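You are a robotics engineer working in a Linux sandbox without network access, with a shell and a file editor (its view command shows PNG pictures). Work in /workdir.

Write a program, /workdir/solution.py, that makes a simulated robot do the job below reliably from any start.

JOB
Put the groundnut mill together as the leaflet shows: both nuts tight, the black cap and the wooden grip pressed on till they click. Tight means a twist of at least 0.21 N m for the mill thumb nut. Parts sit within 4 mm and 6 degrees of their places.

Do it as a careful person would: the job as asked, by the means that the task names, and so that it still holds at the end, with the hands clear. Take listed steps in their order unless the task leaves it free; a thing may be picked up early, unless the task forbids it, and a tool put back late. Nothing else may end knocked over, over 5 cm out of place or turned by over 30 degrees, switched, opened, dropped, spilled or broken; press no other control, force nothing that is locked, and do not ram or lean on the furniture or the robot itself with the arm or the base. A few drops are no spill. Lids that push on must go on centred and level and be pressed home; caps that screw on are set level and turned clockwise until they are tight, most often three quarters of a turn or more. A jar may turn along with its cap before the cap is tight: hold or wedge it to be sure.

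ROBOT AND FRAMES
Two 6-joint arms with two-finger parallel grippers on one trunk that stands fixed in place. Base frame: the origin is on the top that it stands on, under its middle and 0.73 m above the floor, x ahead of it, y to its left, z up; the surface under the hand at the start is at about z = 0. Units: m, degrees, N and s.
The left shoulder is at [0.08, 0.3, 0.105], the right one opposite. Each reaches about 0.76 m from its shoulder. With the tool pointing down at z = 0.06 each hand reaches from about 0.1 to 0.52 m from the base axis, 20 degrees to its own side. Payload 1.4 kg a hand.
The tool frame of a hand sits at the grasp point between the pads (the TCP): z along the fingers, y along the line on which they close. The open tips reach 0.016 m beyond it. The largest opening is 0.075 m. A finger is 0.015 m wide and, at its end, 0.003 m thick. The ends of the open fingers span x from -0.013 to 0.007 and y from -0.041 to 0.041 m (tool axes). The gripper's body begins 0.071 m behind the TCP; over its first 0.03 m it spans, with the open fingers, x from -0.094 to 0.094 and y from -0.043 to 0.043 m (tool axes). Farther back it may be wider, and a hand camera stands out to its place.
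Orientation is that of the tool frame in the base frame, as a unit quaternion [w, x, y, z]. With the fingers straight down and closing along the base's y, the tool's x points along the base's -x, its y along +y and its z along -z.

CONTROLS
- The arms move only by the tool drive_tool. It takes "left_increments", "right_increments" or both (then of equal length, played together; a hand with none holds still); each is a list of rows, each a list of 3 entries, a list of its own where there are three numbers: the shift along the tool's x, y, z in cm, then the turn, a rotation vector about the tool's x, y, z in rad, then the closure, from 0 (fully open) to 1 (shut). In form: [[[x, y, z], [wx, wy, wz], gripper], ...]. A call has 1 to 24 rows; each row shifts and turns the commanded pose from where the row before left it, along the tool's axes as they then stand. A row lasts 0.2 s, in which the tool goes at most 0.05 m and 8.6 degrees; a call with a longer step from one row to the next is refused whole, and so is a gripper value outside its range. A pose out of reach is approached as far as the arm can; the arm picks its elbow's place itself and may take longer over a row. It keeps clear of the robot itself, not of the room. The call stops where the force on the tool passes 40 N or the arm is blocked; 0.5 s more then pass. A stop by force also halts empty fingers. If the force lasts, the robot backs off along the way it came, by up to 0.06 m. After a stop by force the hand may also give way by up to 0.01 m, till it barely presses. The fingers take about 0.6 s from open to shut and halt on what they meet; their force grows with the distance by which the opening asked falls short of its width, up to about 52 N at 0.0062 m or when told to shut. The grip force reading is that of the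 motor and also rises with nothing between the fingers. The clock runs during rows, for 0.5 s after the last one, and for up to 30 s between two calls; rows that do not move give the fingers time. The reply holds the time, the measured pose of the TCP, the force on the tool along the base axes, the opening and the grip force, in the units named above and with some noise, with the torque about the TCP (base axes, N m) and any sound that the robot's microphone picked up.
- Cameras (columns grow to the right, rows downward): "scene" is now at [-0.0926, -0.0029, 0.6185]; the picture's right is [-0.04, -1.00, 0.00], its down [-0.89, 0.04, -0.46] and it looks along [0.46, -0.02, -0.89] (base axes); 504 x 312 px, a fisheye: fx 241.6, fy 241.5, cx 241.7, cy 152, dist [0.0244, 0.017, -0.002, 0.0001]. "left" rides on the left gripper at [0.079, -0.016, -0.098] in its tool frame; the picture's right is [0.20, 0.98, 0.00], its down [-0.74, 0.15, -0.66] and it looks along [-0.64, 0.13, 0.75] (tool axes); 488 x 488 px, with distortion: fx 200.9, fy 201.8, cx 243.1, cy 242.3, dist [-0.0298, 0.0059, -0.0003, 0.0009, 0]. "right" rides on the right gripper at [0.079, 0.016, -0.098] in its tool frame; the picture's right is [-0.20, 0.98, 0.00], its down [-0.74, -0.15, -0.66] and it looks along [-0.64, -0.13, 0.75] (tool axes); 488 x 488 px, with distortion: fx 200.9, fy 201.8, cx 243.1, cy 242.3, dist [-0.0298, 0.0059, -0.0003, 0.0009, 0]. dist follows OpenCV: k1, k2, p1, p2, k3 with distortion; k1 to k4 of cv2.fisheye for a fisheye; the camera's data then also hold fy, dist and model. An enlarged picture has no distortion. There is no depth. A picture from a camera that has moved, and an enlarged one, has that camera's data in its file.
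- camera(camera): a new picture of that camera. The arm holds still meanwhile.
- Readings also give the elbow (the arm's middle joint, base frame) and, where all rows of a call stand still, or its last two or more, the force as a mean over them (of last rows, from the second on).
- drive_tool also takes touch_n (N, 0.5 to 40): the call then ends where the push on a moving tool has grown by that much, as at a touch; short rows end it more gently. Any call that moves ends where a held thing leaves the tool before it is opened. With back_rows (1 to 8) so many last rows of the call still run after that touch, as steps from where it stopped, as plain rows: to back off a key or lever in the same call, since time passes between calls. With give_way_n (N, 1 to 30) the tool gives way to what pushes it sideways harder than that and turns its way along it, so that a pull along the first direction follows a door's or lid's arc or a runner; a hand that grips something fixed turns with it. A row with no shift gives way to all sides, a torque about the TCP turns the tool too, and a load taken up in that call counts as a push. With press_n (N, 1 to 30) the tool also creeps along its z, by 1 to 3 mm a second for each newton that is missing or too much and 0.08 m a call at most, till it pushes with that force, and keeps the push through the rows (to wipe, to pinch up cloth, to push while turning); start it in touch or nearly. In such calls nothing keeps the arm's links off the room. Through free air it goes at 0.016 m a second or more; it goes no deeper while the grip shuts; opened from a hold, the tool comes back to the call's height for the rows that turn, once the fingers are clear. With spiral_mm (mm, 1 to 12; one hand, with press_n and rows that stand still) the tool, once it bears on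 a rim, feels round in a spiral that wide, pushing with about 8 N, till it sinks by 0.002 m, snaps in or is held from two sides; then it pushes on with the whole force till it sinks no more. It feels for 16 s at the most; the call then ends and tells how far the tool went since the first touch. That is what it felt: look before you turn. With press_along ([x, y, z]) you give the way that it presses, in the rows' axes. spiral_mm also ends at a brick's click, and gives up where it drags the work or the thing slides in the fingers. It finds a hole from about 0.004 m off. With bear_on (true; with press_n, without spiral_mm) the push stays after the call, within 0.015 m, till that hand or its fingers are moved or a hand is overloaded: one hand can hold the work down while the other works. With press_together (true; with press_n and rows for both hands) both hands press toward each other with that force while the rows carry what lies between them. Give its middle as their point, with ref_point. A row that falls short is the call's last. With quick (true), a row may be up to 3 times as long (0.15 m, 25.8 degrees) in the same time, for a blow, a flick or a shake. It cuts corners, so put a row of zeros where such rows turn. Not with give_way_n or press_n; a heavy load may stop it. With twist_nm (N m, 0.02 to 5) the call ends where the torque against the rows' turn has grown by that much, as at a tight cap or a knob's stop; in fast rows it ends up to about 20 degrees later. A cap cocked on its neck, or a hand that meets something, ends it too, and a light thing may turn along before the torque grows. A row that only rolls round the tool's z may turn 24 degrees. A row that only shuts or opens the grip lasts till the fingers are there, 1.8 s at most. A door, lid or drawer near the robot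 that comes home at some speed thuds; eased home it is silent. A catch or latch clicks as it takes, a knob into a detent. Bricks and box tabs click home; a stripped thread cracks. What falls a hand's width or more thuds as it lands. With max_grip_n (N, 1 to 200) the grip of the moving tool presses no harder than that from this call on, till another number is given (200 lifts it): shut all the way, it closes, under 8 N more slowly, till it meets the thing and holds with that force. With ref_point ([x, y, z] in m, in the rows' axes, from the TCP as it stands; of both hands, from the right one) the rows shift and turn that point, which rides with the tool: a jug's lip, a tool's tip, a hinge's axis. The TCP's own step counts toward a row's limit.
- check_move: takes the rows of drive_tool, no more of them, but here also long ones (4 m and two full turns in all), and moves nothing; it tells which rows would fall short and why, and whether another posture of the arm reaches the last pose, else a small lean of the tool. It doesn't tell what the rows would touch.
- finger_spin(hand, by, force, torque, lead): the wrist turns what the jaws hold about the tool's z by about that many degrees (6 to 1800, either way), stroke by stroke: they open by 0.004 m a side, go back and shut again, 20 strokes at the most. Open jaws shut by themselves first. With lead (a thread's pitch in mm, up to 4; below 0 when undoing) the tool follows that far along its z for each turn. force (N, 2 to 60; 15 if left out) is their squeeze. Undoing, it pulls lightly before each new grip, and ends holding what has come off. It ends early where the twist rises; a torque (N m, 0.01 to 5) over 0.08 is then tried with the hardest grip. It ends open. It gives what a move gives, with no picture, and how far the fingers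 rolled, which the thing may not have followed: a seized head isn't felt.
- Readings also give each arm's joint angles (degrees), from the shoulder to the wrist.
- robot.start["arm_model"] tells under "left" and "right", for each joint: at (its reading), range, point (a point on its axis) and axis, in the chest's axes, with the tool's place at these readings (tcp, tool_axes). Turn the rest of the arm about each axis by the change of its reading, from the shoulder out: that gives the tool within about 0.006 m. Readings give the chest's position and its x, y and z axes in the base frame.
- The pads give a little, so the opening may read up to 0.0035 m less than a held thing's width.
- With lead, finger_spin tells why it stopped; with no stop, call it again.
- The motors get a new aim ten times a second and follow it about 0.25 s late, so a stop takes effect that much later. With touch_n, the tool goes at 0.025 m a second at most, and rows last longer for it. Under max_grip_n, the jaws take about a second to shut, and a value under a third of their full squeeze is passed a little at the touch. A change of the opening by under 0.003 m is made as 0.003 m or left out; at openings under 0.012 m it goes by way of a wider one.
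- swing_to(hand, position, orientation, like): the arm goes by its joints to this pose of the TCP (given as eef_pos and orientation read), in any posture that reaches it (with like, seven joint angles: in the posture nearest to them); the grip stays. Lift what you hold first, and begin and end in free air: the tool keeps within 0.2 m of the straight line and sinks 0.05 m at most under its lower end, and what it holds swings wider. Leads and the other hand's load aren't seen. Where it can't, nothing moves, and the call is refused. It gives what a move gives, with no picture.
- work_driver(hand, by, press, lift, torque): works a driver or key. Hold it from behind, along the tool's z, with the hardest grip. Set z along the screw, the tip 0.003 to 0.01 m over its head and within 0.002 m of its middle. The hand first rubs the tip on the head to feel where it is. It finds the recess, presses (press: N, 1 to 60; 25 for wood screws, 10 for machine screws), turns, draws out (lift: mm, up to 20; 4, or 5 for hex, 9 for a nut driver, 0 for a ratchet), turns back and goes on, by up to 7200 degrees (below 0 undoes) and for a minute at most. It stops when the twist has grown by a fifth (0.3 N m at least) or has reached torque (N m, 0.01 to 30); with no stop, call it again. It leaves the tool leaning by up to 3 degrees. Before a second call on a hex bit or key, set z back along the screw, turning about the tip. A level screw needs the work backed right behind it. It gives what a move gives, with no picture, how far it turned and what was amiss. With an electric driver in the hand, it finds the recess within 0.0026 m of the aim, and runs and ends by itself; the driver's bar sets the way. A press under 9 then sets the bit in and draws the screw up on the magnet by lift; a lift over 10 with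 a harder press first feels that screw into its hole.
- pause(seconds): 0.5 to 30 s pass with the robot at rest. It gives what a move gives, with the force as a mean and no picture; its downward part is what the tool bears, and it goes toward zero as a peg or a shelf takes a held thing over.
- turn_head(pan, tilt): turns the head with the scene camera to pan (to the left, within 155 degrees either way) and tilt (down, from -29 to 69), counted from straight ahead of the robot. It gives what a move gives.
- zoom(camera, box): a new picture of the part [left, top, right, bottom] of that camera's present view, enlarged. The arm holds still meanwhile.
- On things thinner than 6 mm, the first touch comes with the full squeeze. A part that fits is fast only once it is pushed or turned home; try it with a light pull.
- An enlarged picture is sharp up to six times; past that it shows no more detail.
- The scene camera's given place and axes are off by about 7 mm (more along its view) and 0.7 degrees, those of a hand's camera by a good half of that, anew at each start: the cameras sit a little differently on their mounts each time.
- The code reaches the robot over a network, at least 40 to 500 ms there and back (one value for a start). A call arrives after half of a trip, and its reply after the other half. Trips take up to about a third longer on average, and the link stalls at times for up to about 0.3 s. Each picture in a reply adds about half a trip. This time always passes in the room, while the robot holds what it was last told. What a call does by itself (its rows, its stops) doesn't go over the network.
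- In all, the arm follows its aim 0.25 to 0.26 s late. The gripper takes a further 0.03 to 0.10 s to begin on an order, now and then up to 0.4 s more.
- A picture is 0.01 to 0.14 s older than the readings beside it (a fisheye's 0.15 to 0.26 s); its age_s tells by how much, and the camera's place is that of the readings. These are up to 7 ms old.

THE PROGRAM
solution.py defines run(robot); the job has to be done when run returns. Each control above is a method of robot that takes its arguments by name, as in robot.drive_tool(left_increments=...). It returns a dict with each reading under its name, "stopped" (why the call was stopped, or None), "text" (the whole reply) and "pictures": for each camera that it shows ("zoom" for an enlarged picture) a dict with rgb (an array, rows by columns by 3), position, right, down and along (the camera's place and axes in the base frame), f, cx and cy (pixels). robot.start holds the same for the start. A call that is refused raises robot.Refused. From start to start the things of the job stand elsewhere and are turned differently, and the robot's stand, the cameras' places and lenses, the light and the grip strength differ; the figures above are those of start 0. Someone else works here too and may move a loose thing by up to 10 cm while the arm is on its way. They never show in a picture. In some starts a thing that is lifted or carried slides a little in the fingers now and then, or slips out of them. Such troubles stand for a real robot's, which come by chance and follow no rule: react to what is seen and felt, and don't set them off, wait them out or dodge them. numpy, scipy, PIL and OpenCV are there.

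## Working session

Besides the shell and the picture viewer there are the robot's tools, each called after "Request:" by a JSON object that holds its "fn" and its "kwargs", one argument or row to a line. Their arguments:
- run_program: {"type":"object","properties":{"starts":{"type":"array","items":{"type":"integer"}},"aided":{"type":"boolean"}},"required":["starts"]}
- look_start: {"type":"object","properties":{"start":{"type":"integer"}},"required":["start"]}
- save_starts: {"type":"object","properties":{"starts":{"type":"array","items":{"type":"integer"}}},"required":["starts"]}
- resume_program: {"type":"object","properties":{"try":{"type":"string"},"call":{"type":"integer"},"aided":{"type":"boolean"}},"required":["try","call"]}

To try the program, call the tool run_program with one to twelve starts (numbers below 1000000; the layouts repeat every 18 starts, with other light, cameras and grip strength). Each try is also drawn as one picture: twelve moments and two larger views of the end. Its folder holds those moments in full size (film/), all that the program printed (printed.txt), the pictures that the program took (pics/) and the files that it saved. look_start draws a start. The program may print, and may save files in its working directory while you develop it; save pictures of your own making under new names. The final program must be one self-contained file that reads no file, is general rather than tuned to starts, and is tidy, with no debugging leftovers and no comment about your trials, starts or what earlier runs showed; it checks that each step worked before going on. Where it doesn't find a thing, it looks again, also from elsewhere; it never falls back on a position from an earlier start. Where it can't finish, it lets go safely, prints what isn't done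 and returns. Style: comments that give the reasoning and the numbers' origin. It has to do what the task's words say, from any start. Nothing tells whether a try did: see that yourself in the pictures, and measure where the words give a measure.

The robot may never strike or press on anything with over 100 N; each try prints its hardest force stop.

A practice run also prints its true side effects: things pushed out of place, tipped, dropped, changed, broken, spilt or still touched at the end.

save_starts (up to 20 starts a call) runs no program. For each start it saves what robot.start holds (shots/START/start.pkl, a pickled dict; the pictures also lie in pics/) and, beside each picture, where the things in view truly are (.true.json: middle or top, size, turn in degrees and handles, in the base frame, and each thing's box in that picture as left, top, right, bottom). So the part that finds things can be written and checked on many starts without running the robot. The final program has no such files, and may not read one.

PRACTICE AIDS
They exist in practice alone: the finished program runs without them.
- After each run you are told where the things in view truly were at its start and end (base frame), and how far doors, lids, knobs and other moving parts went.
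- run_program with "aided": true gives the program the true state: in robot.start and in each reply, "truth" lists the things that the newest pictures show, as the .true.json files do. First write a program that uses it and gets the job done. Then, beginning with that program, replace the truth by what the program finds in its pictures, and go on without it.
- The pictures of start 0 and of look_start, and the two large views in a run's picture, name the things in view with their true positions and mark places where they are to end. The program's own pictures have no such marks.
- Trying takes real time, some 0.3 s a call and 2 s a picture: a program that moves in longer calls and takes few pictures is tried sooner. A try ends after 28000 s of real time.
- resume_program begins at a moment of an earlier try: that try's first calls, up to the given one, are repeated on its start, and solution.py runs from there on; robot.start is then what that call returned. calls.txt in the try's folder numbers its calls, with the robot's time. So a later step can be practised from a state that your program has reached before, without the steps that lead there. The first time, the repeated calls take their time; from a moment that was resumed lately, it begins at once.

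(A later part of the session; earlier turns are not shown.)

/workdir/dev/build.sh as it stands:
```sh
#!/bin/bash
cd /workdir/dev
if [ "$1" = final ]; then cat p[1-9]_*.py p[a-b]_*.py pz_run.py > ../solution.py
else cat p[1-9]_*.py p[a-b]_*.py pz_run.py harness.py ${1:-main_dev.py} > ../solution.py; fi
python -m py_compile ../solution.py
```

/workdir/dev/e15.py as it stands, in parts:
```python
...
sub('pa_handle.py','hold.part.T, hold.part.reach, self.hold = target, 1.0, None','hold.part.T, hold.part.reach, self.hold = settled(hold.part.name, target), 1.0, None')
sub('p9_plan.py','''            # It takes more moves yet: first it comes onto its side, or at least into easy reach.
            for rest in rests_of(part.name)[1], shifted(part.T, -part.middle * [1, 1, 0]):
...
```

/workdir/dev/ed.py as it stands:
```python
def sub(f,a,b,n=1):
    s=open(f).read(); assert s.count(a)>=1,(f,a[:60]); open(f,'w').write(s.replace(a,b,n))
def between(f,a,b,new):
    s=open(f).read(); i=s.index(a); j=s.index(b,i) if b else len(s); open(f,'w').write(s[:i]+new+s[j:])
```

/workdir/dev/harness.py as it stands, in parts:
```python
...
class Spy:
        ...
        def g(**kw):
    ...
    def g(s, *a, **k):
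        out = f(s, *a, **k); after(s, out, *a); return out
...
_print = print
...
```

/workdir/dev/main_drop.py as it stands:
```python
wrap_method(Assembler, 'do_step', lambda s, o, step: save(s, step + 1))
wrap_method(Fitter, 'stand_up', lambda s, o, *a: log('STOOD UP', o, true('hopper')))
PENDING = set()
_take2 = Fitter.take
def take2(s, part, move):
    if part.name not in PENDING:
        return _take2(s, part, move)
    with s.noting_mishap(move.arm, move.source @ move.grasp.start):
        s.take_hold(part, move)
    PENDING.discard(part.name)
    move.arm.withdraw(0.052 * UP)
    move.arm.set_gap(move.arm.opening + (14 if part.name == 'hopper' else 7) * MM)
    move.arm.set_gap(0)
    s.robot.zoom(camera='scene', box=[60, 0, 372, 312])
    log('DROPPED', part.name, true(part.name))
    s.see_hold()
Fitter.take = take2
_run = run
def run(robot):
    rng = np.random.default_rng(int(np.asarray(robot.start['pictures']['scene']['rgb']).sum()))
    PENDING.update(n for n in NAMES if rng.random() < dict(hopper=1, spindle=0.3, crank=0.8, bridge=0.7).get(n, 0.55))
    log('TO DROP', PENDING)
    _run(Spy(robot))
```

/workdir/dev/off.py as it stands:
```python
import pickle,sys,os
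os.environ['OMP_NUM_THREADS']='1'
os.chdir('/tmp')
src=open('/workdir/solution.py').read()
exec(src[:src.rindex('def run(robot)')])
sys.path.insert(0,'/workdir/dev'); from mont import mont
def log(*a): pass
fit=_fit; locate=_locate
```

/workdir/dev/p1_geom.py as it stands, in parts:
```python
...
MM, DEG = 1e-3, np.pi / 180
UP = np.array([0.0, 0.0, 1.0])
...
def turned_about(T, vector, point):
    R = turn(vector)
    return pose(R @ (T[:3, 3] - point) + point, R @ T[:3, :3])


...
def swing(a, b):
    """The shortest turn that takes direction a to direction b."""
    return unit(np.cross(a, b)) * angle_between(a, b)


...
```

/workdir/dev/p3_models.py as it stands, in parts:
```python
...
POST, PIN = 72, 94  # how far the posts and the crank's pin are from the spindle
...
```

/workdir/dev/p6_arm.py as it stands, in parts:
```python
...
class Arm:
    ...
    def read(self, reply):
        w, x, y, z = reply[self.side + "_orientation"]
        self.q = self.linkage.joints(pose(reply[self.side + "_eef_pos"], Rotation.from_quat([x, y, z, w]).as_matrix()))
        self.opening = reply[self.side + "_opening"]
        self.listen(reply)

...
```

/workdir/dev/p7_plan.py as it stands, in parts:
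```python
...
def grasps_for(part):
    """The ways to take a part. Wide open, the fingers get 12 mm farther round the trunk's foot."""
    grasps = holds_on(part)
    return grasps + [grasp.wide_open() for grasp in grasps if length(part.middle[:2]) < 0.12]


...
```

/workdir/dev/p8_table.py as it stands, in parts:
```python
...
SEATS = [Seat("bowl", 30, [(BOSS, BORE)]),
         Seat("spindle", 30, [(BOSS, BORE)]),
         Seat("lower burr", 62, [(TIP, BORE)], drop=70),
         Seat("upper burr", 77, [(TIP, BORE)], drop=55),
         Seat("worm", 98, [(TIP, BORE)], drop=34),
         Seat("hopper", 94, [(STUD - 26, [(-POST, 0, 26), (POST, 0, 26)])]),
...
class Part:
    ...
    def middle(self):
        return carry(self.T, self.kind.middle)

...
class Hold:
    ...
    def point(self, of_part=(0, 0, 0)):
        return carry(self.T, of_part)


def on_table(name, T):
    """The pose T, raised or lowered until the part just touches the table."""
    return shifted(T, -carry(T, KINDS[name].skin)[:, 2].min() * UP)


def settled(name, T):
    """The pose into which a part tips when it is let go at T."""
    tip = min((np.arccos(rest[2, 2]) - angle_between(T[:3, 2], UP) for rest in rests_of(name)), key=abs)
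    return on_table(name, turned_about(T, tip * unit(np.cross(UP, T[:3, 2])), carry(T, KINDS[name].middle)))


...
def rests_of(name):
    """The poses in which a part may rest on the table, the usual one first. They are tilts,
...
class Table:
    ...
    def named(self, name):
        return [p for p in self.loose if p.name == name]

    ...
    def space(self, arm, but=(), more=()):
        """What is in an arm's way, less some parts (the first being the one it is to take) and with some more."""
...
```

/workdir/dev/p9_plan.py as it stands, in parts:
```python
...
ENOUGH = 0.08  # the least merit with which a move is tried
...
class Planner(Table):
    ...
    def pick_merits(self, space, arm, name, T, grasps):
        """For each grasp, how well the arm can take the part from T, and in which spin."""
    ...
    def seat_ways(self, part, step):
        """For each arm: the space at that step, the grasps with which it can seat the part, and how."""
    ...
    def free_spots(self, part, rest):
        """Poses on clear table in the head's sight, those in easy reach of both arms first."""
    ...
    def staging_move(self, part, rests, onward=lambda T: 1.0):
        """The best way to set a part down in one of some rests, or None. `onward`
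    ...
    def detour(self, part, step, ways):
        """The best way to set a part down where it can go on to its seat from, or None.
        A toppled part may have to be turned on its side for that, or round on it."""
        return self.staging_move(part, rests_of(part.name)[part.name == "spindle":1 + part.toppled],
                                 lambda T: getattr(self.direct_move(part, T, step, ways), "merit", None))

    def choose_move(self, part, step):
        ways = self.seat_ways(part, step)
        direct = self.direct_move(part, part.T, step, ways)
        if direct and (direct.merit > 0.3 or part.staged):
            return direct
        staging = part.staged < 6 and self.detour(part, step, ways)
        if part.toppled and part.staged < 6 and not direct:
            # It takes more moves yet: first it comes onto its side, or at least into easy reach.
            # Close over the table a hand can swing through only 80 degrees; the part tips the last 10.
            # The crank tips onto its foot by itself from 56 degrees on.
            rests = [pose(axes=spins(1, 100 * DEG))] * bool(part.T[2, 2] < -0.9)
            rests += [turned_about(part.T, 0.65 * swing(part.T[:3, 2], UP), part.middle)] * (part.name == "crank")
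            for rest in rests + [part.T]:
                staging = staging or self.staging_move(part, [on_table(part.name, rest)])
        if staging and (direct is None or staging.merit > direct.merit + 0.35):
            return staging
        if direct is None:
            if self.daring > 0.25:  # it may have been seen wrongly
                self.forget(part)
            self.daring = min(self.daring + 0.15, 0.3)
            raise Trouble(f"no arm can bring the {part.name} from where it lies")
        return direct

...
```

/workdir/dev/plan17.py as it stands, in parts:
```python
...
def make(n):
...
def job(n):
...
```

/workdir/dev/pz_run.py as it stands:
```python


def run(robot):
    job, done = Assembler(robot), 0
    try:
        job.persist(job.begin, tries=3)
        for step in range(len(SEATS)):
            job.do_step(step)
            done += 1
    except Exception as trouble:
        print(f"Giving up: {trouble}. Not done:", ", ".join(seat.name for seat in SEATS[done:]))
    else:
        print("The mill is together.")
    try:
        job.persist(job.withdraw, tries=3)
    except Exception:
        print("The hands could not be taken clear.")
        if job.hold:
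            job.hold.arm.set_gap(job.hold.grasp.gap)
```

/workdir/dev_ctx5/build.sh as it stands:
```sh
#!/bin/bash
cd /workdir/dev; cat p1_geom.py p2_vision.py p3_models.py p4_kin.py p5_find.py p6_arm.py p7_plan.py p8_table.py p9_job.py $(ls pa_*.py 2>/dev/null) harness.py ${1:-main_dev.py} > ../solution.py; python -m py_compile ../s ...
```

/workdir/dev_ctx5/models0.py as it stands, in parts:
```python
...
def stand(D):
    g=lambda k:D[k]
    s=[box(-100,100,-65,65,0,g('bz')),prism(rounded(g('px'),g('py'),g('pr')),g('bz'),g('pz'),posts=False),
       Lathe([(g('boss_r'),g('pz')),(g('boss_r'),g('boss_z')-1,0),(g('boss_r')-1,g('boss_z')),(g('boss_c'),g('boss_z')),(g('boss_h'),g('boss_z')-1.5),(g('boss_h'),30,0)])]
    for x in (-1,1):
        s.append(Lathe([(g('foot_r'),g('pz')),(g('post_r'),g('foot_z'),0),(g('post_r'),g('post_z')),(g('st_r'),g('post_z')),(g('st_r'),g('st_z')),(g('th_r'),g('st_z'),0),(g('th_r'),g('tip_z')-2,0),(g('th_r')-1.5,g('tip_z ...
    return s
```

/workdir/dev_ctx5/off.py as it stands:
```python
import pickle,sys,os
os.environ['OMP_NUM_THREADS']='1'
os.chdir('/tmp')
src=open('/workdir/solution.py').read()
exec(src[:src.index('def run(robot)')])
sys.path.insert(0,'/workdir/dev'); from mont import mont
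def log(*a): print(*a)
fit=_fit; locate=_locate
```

```bash
cd /workdir/dev; cat > /tmp/e.py <<'EOF'
from ed import *
f='p9_plan.py'
sub(f,'''            for rest in rests + [part.T]:
                staging = staging or self.staging_move(part, [on_table(part.name, rest)])
''','''            for rest in rests:
                staging = staging or self.staging_move(part, [on_table(part.name, rest)])
            # A hand tilts farthest outwards, so a part is best righted with its top pointing away.
            staging = staging or self.staging_move(part, [on_table(part.name, part.T)], lambda T: 0.4 + 0.4 * T[0, 2])
''')
EOF
PYTHONPATH=. python /tmp/e.py; ./build.sh; timeout 560 python plan_crank.py 0 1 2 3
```

```text
0 2(55s) ['crank:l> 0.35 (5s)'] | 3(112s) ['crank:l> 0.88', 'crank:r> 0.61'] |
2 3(87s) ['crank:r> 1.07', 'crank:r> 0.64'] | FAIL0@[51  5](3s) [] |
3 FAIL0@[52  3](4s) [] | 3(88s) ['crank:l> 0.97 (7s)', 'crank:l> 0.63'] |
1 3(114s) ['crank:l> 0.80 (6s)', 'crank:r> 0.72'] | 5(307s) ['crank:l> skew28 0.83 (6s)', 'crank:r> 1.07', 'crank:r> 1.07', 'crank:r> 1.07'] |
```

```bash
cd /workdir/dev; cat > t122.py <<'EOF'
exec(open('/workdir/dev/plan17.py').read().split("def job(n)")[0])
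J=make(1); step=10
for seat in SEATS[:step]:
    p=J.named(seat.name)[0]; J.loose.remove(p); p.T=J.stand@seat.place; J.fitted.append(p)
part=J.named('crank')[0]
for r in (1,2):
  rest=rests_of('crank')[r]
  spots=J.free_spots(part,rest)
  for T in spots[:13]:
    part.T=T; G=np.array(grasps_for(part)); pin=np.array([abs(g.point[0]-PIN*MM)<1e-6 for g in G])
    s='%d %s pin dir %.0f'%(r,np.round(part.middle[:2]*1000),np.arctan2(T[1,2],T[0,2])/DEG)
    for arm in J.arms:
        picks,src=J.pick_merits(J.space(arm,[part]),arm,'crank',T,G)
        able=np.argsort(-picks+[g.cost for g in G])[:min(np.sum(picks>ENOUGH),40)]
        s+=' | %s pin %s in able %d'%(arm.side,np.round(np.maximum(picks[pin],0)*9).astype(int),pin[able].sum())
    _print(s)
EOF
python t122.py
```

```text
1 [200. -10.] pin dir 90 | left pin [0 0 0 0 0 0 0 0 0 8 8 9 9 3 0 0 0 0] in able 5 | right pin [0 0 1 9 9 9 8 8 8 0 0 0 0 0 0 0 0 0] in able 7
1 [200. -10.] pin dir 120 | left pin [0 0 0 0 0 0 0 0 0 9 9 9 9 4 0 0 0 0] in able 5 | right pin [0 0 4 8 8 8 8 8 0 0 0 0 0 0 0 0 0 0] in able 7
1 [200. -10.] pin dir 150 | left pin [0 0 0 0 0 0 0 0 0 9 9 4 0 0 0 0 0 0] in able 3 | right pin [6 8 8 0 0 0 0 0 0 5 7 3 0 0 0 0 0 0] in able 3
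1 [200. -10.] pin dir 180 | left pin [0 6 7 5 0 0 0 0 0 0 6 8 8 0 0 0 0 0] in able 4 | right pin [0 6 7 7 0 0 0 0 0 0 6 8 8 2 0 0 0 0] in able 5
1 [200. -10.] pin dir -150 | left pin [0 0 2 8 8 8 8 7 0 0 0 5 8 8 0 0 0 0] in able 7 | right pin [0 0 0 0 0 0 0 0 0 0 0 6 8 5 0 0 0 0] in able 3
1 [200. -10.] pin dir -120 | left pin [0 1 8 8 8 8 8 8 8 0 0 0 0 0 0 0 2 0] in able 9 | right pin [0 0 0 0 0 0 0 0 0 9 9 9 9 6 0 0 0 0] in able 5
1 [200. -10.] pin dir -90 | left pin [0 0 2 9 9 9 9 9 8 0 0 0 0 0 0 0 0 0] in able 7 | right pin [0 0 0 0 0 0 0 0 0 9 9 9 9 8 0 0 0 0] in able 6
1 [200. -10.] pin dir -60 | left pin [0 0 0 9 9 9 9 9 9 0 0 0 0 0 0 0 0 0] in able 6 | right pin [7 4 0 0 0 0 0 0 0 8 8 8 8 8 6 0 0 0] in able 9
1 [200. -10.] pin dir -30 | left pin [0 0 0 8 8 8 0 0 0 0 0 0 0 0 0 0 0 0] in able 3 | right pin [0 1 8 8 8 8 0 0 0 7 8 8 8 8 8 1 0 0] in able 10
1 [200. -10.] pin dir -0 | left pin [0 0 0 8 8 8 8 3 0 0 0 0 6 7 7 7 0 0] in able 8 | right pin [0 0 0 8 8 8 8 3 0 0 0 0 0 4 7 7 0 0] in able 6
1 [200. -10.] pin dir 30 | left pin [0 0 0 0 3 8 5 2 0 0 0 0 0 2 8 6 3 0] in able 6 | right pin [0 0 0 0 4 9 9 9 9 0 0 0 0 0 0 0 0 0] in able 4
1 [200. -10.] pin dir 60 | left pin [0 0 0 0 0 0 0 0 0 0 0 0 0 0 0 0 0 0] in able 0 | right pin [0 0 0 0 0 0 4 9 9 0 0 0 0 0 0 0 0 0] in able 3
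1 [200. -10.] pin dir 90 | left pin [0 0 0 0 0 0 0 0 0 8 8 9 9 3 0 0 0 0] in able 5 | right pin [0 0 1 9 9 9 8 8 8 0 0 0 0 0 0 0 0 0] in able 7
2 [200. -10.] pin dir -90 | left pin [0 0 0 8 9 9 9 9 9 0 0 0 0 0 0 0 0 0] in able 6 | right pin [0 0 0 0 0 0 0 0 0 8 8 8 9 5 0 0 0 0] in able 5
2 [200. -10.] pin dir -60 | left pin [0 0 0 9 8 9 9 9 9 0 0 0 0 0 0 0 0 0] in able 6 | right pin [0 0 0 2 0 0 0 0 0 8 8 8 8 7 1 0 0 0] in able 7
2 [200. -10.] pin dir -30 | left pin [0 0 0 0 0 0 8 9 9 0 0 0 0 0 0 0 0 0] in able 3 | right pin [0 0 0 0 0 0 7 4 0 0 0 0 0 0 7 8 4 0] in able 3
2 [200. -10.] pin dir -0 | left pin [0 0 0 0 8 8 8 0 0 0 0 0 0 5 7 7 0 0] in able 6 | right pin [0 0 0 0 8 8 8 0 0 0 0 0 0 7 7 7 0 0] in able 6
2 [200. -10.] pin dir 30 | left pin [0 0 3 8 8 7 0 0 0 7 8 8 8 8 6 0 0 0] in able 9 | right pin [0 0 1 8 8 8 0 0 0 0 0 0 0 0 0 0 0 0] in able 3
2 [200. -10.] pin dir 60 | left pin [5 1 0 0 0 0 0 0 0 8 8 8 8 8 5 0 0 0] in able 8 | right pin [0 0 1 9 9 9 9 9 9 0 0 0 0 0 0 0 0 0] in able 6
2 [200. -10.] pin dir 90 | left pin [0 0 0 0 0 0 0 0 0 9 9 9 9 6 0 0 0 0] in able 5 | right pin [0 0 4 9 9 9 9 9 9 0 0 0 0 0 0 0 0 0] in able 7
2 [200. -10.] pin dir 120 | left pin [0 0 0 0 0 0 0 0 0 9 9 9 9 3 0 0 0 0] in able 5 | right pin [0 3 8 8 8 8 8 8 8 0 0 0 0 0 0 2 3 0] in able 10
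2 [200. -10.] pin dir 150 | left pin [0 0 0 0 0 0 0 0 0 0 0 5 8 3 0 0 0 0] in able 3 | right pin [0 0 4 8 8 8 8 7 6 0 0 4 8 8 8 3 0 0] in able 8
2 [200. -10.] pin dir 180 | left pin [0 8 7 7 5 1 0 0 0 1 8 8 8 6 2 0 0 0] in able 7 | right pin [0 7 7 4 0 0 0 0 0 1 8 8 8 5 0 0 0 0] in able 5
2 [200. -10.] pin dir -150 | left pin [3 6 8 7 0 0 0 0 0 3 6 8 8 0 0 0 0 0] in able 6 | right pin [0 0 0 0 0 0 0 0 0 9 9 9 9 0 0 0 0 0] in able 4
2 [200. -10.] pin dir -120 | left pin [0 0 1 0 0 0 0 0 0 0 0 0 0 0 0 0 0 0] in able 1 | right pin [0 0 0 0 0 0 0 0 0 9 9 1 0 0 0 0 0 0] in able 2
2 [200. -10.] pin dir -90 | left pin [0 0 0 8 9 9 9 9 9 0 0 0 0 0 0 0 0 0] in able 6 | right pin [0 0 0 0 0 0 0 0 0 8 8 8 9 5 0 0 0 0] in able 5
```

```bash
cd /workdir/dev; cat >> t122.py <<'EOF'
EOF
sed -i 's/^for r in (1,2):/for r in ():/' t122.py; cat >> t122.py <<'EOF'
for r,k in ((2,3),(2,4),(2,2)):
    part.T=J.free_spots(part,rests_of('crank')[r])[k]
    rest=on_table('crank',turned_about(part.T, 0.65 * swing(part.T[:3, 2], UP), part.middle))
    t=time.time(); m=J.staging_move(part,[rest]); _print(r,k,'righting',m and (m.merit,m.arm.side,m.grasp.point,m.target[:3,3],settled('crank',m.target)[2,2]),time.time()-t)
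    t=time.time(); m=J.detour(part,step,J.seat_ways(part,step)); _print(r,k,'detour',m and (m.merit,m.arm.side,m.grasp.point,m.target[:3,3],settled('crank',m.target)[2,2]),time.time()-t)
EOF
python t122.py
```

```text
2 3 righting None 11.468122005462646
2 3 detour None 48.169416427612305
2 4 righting (np.float64(0.9881546856726138), 'left', array([0.09, 0.  , 0.03]), array([ 0.19, -0.06,  0.01]), np.float64(1.0)) 0.8747973442077637
2 4 detour None 41.719178438186646
2 2 righting None 8.492578268051147
2 2 detour None 39.22924327850342
```

```bash
cd /workdir/dev; cat > /tmp/e.py <<'EOF'
from ed import *
f='p9_plan.py'
sub(f,'''            for rest in rests:
                staging = staging or self.staging_move(part, [on_table(part.name, rest)])
            # A hand tilts farthest outwards, so a part is best righted with its top pointing away.
            staging = staging or self.staging_move(part, [on_table(part.name, part.T)], lambda T: 0.4 + 0.4 * T[0, 2])
''','''            for rest in rests + [turned_about(part.T, 50 * DEG * UP, part.middle)]:
                staging = staging or self.staging_move(part, [on_table(part.name, rest)])
''')
sub(f,'''first it comes onto its side, or at least into easy reach.''','''first it comes onto its side, or at least into easy reach, turned another way.''')
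EOF
PYTHONPATH=. python /tmp/e.py; ./build.sh; timeout 560 python plan_crank.py 1 4 6
```

```text
4 4(123s) ['crank:l> skew14 1.06', 'crank:r> 1.24', 'crank:l> 1.08'] | 3(71s) ['crank:l> 0.94', 'crank:l> 1.15'] |
1 3(84s) ['crank:l> 1.21', 'crank:l> 0.91'] | 5(193s) ['crank:l> skew28 0.86', 'crank:r> 1.31', 'crank:l> 1.30', 'crank:l> 1.02'] |
6 3(107s) ['crank:r> 1.29', 'crank:l> 1.10'] | 2(49s) ['crank:r> 1.23'] |
```

```bash
cd /workdir/dev; SEED=1 timeout 570 python plan17.py 2>&1 | cut -c1-250
```

```text
1 cpu 46 missing [] | nut:r> 1.26 | crank:l 0.82 | grip:r h0 t90 0.75
[ 0.61 -0.26  0.01]
0 cpu 87 missing ['grip'] | collar:r> 0.89 | crank:l 0.62 | fork r -112 | fork r -31 | grip:r h161 t50 skew32 0.16
2 cpu 63 missing [] | crank:l 0.79 | fork l 46 | grip:l> 0.67 | grip:r h0 t90 0.74
3 cpu 50 missing [] | bridge:r 0.30 | crank:l skew14 0.47 | fork r -85 | grip:r h20 t106 0.64
4 cpu 47 missing [] | crank:l skew14 0.47 | cap:l 0.81 TUCK | fork r -93 | grip:r h20 t106 0.62
6 cpu 45 missing [] | crank:r 0.76 | fork r -58 | grip:r h0 t82 0.74
7 cpu 42 missing [] | nut:r> 1.37 | crank:l 0.73 | fork l 68 | grip:r h10 t82 0.78
8 cpu 51 missing [] | EARLY | worm:l> 0.98 | hopper:r> 1.02 | bridge:r> 0.88 | crank:l skew14 0.68 | fork l 49 | grip:r h-80 t66 0.61
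9 cpu 51 missing [] | nut:r> 1.22 | crank:l 0.85 | fork r 22 | grip:r h10 t82 0.76
11 cpu 47 missing [] | crank:l skew14 0.66 | fork l 39 | grip:r h19 t58 0.85
10 cpu 73 missing [] | upper b:r> 1.32 | bridge:l> 0.76 | crank:l 0.74 | fork l -93 | fork l -15 | grip:r h0 t90 0.51
12 cpu 41 missing [] | nut:r> 1.34 | crank:l 0.80 | fork l 44 | grip:r h21 t58 0.86
13 cpu 51 missing [] | collar:r> 0.91 | crank:l skew14 0.67 | fork r 22 | grip:l h-0 t98 0.69
15 cpu 47 missing [] | nut:r> 1.37 | crank:l skew28 0.32 | fork r -108 | fork r -16 | grip:r h40 t74 0.83
14 cpu 76 missing [] | lower b:r> 1.26 TUCK | hopper:l> 1.01 | bridge:r> 0.55 | bridge:l 0.29 | crank:l skew14 0.54 | fork l -100 | fork l -17 | grip:r> skew18 0.46 | grip:l h-0 t58 0.82
17 cpu 44 missing [] | nut:r> 1.37 | crank:l 0.82 | fork r 22 | grip:r h19 t74 0.78
16 cpu 54 missing [] | worm:r> 1.04 TUCK | hopper:l> 0.94 | bridge:l> 0.78 | nut:r> 1.34 | crank:l skew14 0.62 | fork l 64 | grip:l h0 t90 0.74
```

```bash
cd /workdir/dev; mkdir -p bak/v056; cp p*_*.py bak/v056/; sed -i 's/dict(hopper=1, spindle=0.3, crank=0.8, bridge=0.7).get(n, 0.55)/dict(hopper=0.3, spindle=0, crank=0.9, cap=1, worm=0.8, collar=0.8, grip=0.6, nut=0.5).get(n, 0.2)/' main_drop.py; ./build.sh main_drop.py; tail -6 ../solution.py
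```

```text
_run = run
def run(robot):
    rng = np.random.default_rng(int(np.asarray(robot.start['pictures']['scene']['rgb']).sum()))
    PENDING.update(n for n in NAMES if rng.random() < dict(hopper=0.3, spindle=0, crank=0.9, cap=1, worm=0.8, collar=0.8, grip=0.6, nut=0.5).get(n, 0.2))
    log('TO DROP', PENDING)
    _run(Spy(robot))
```

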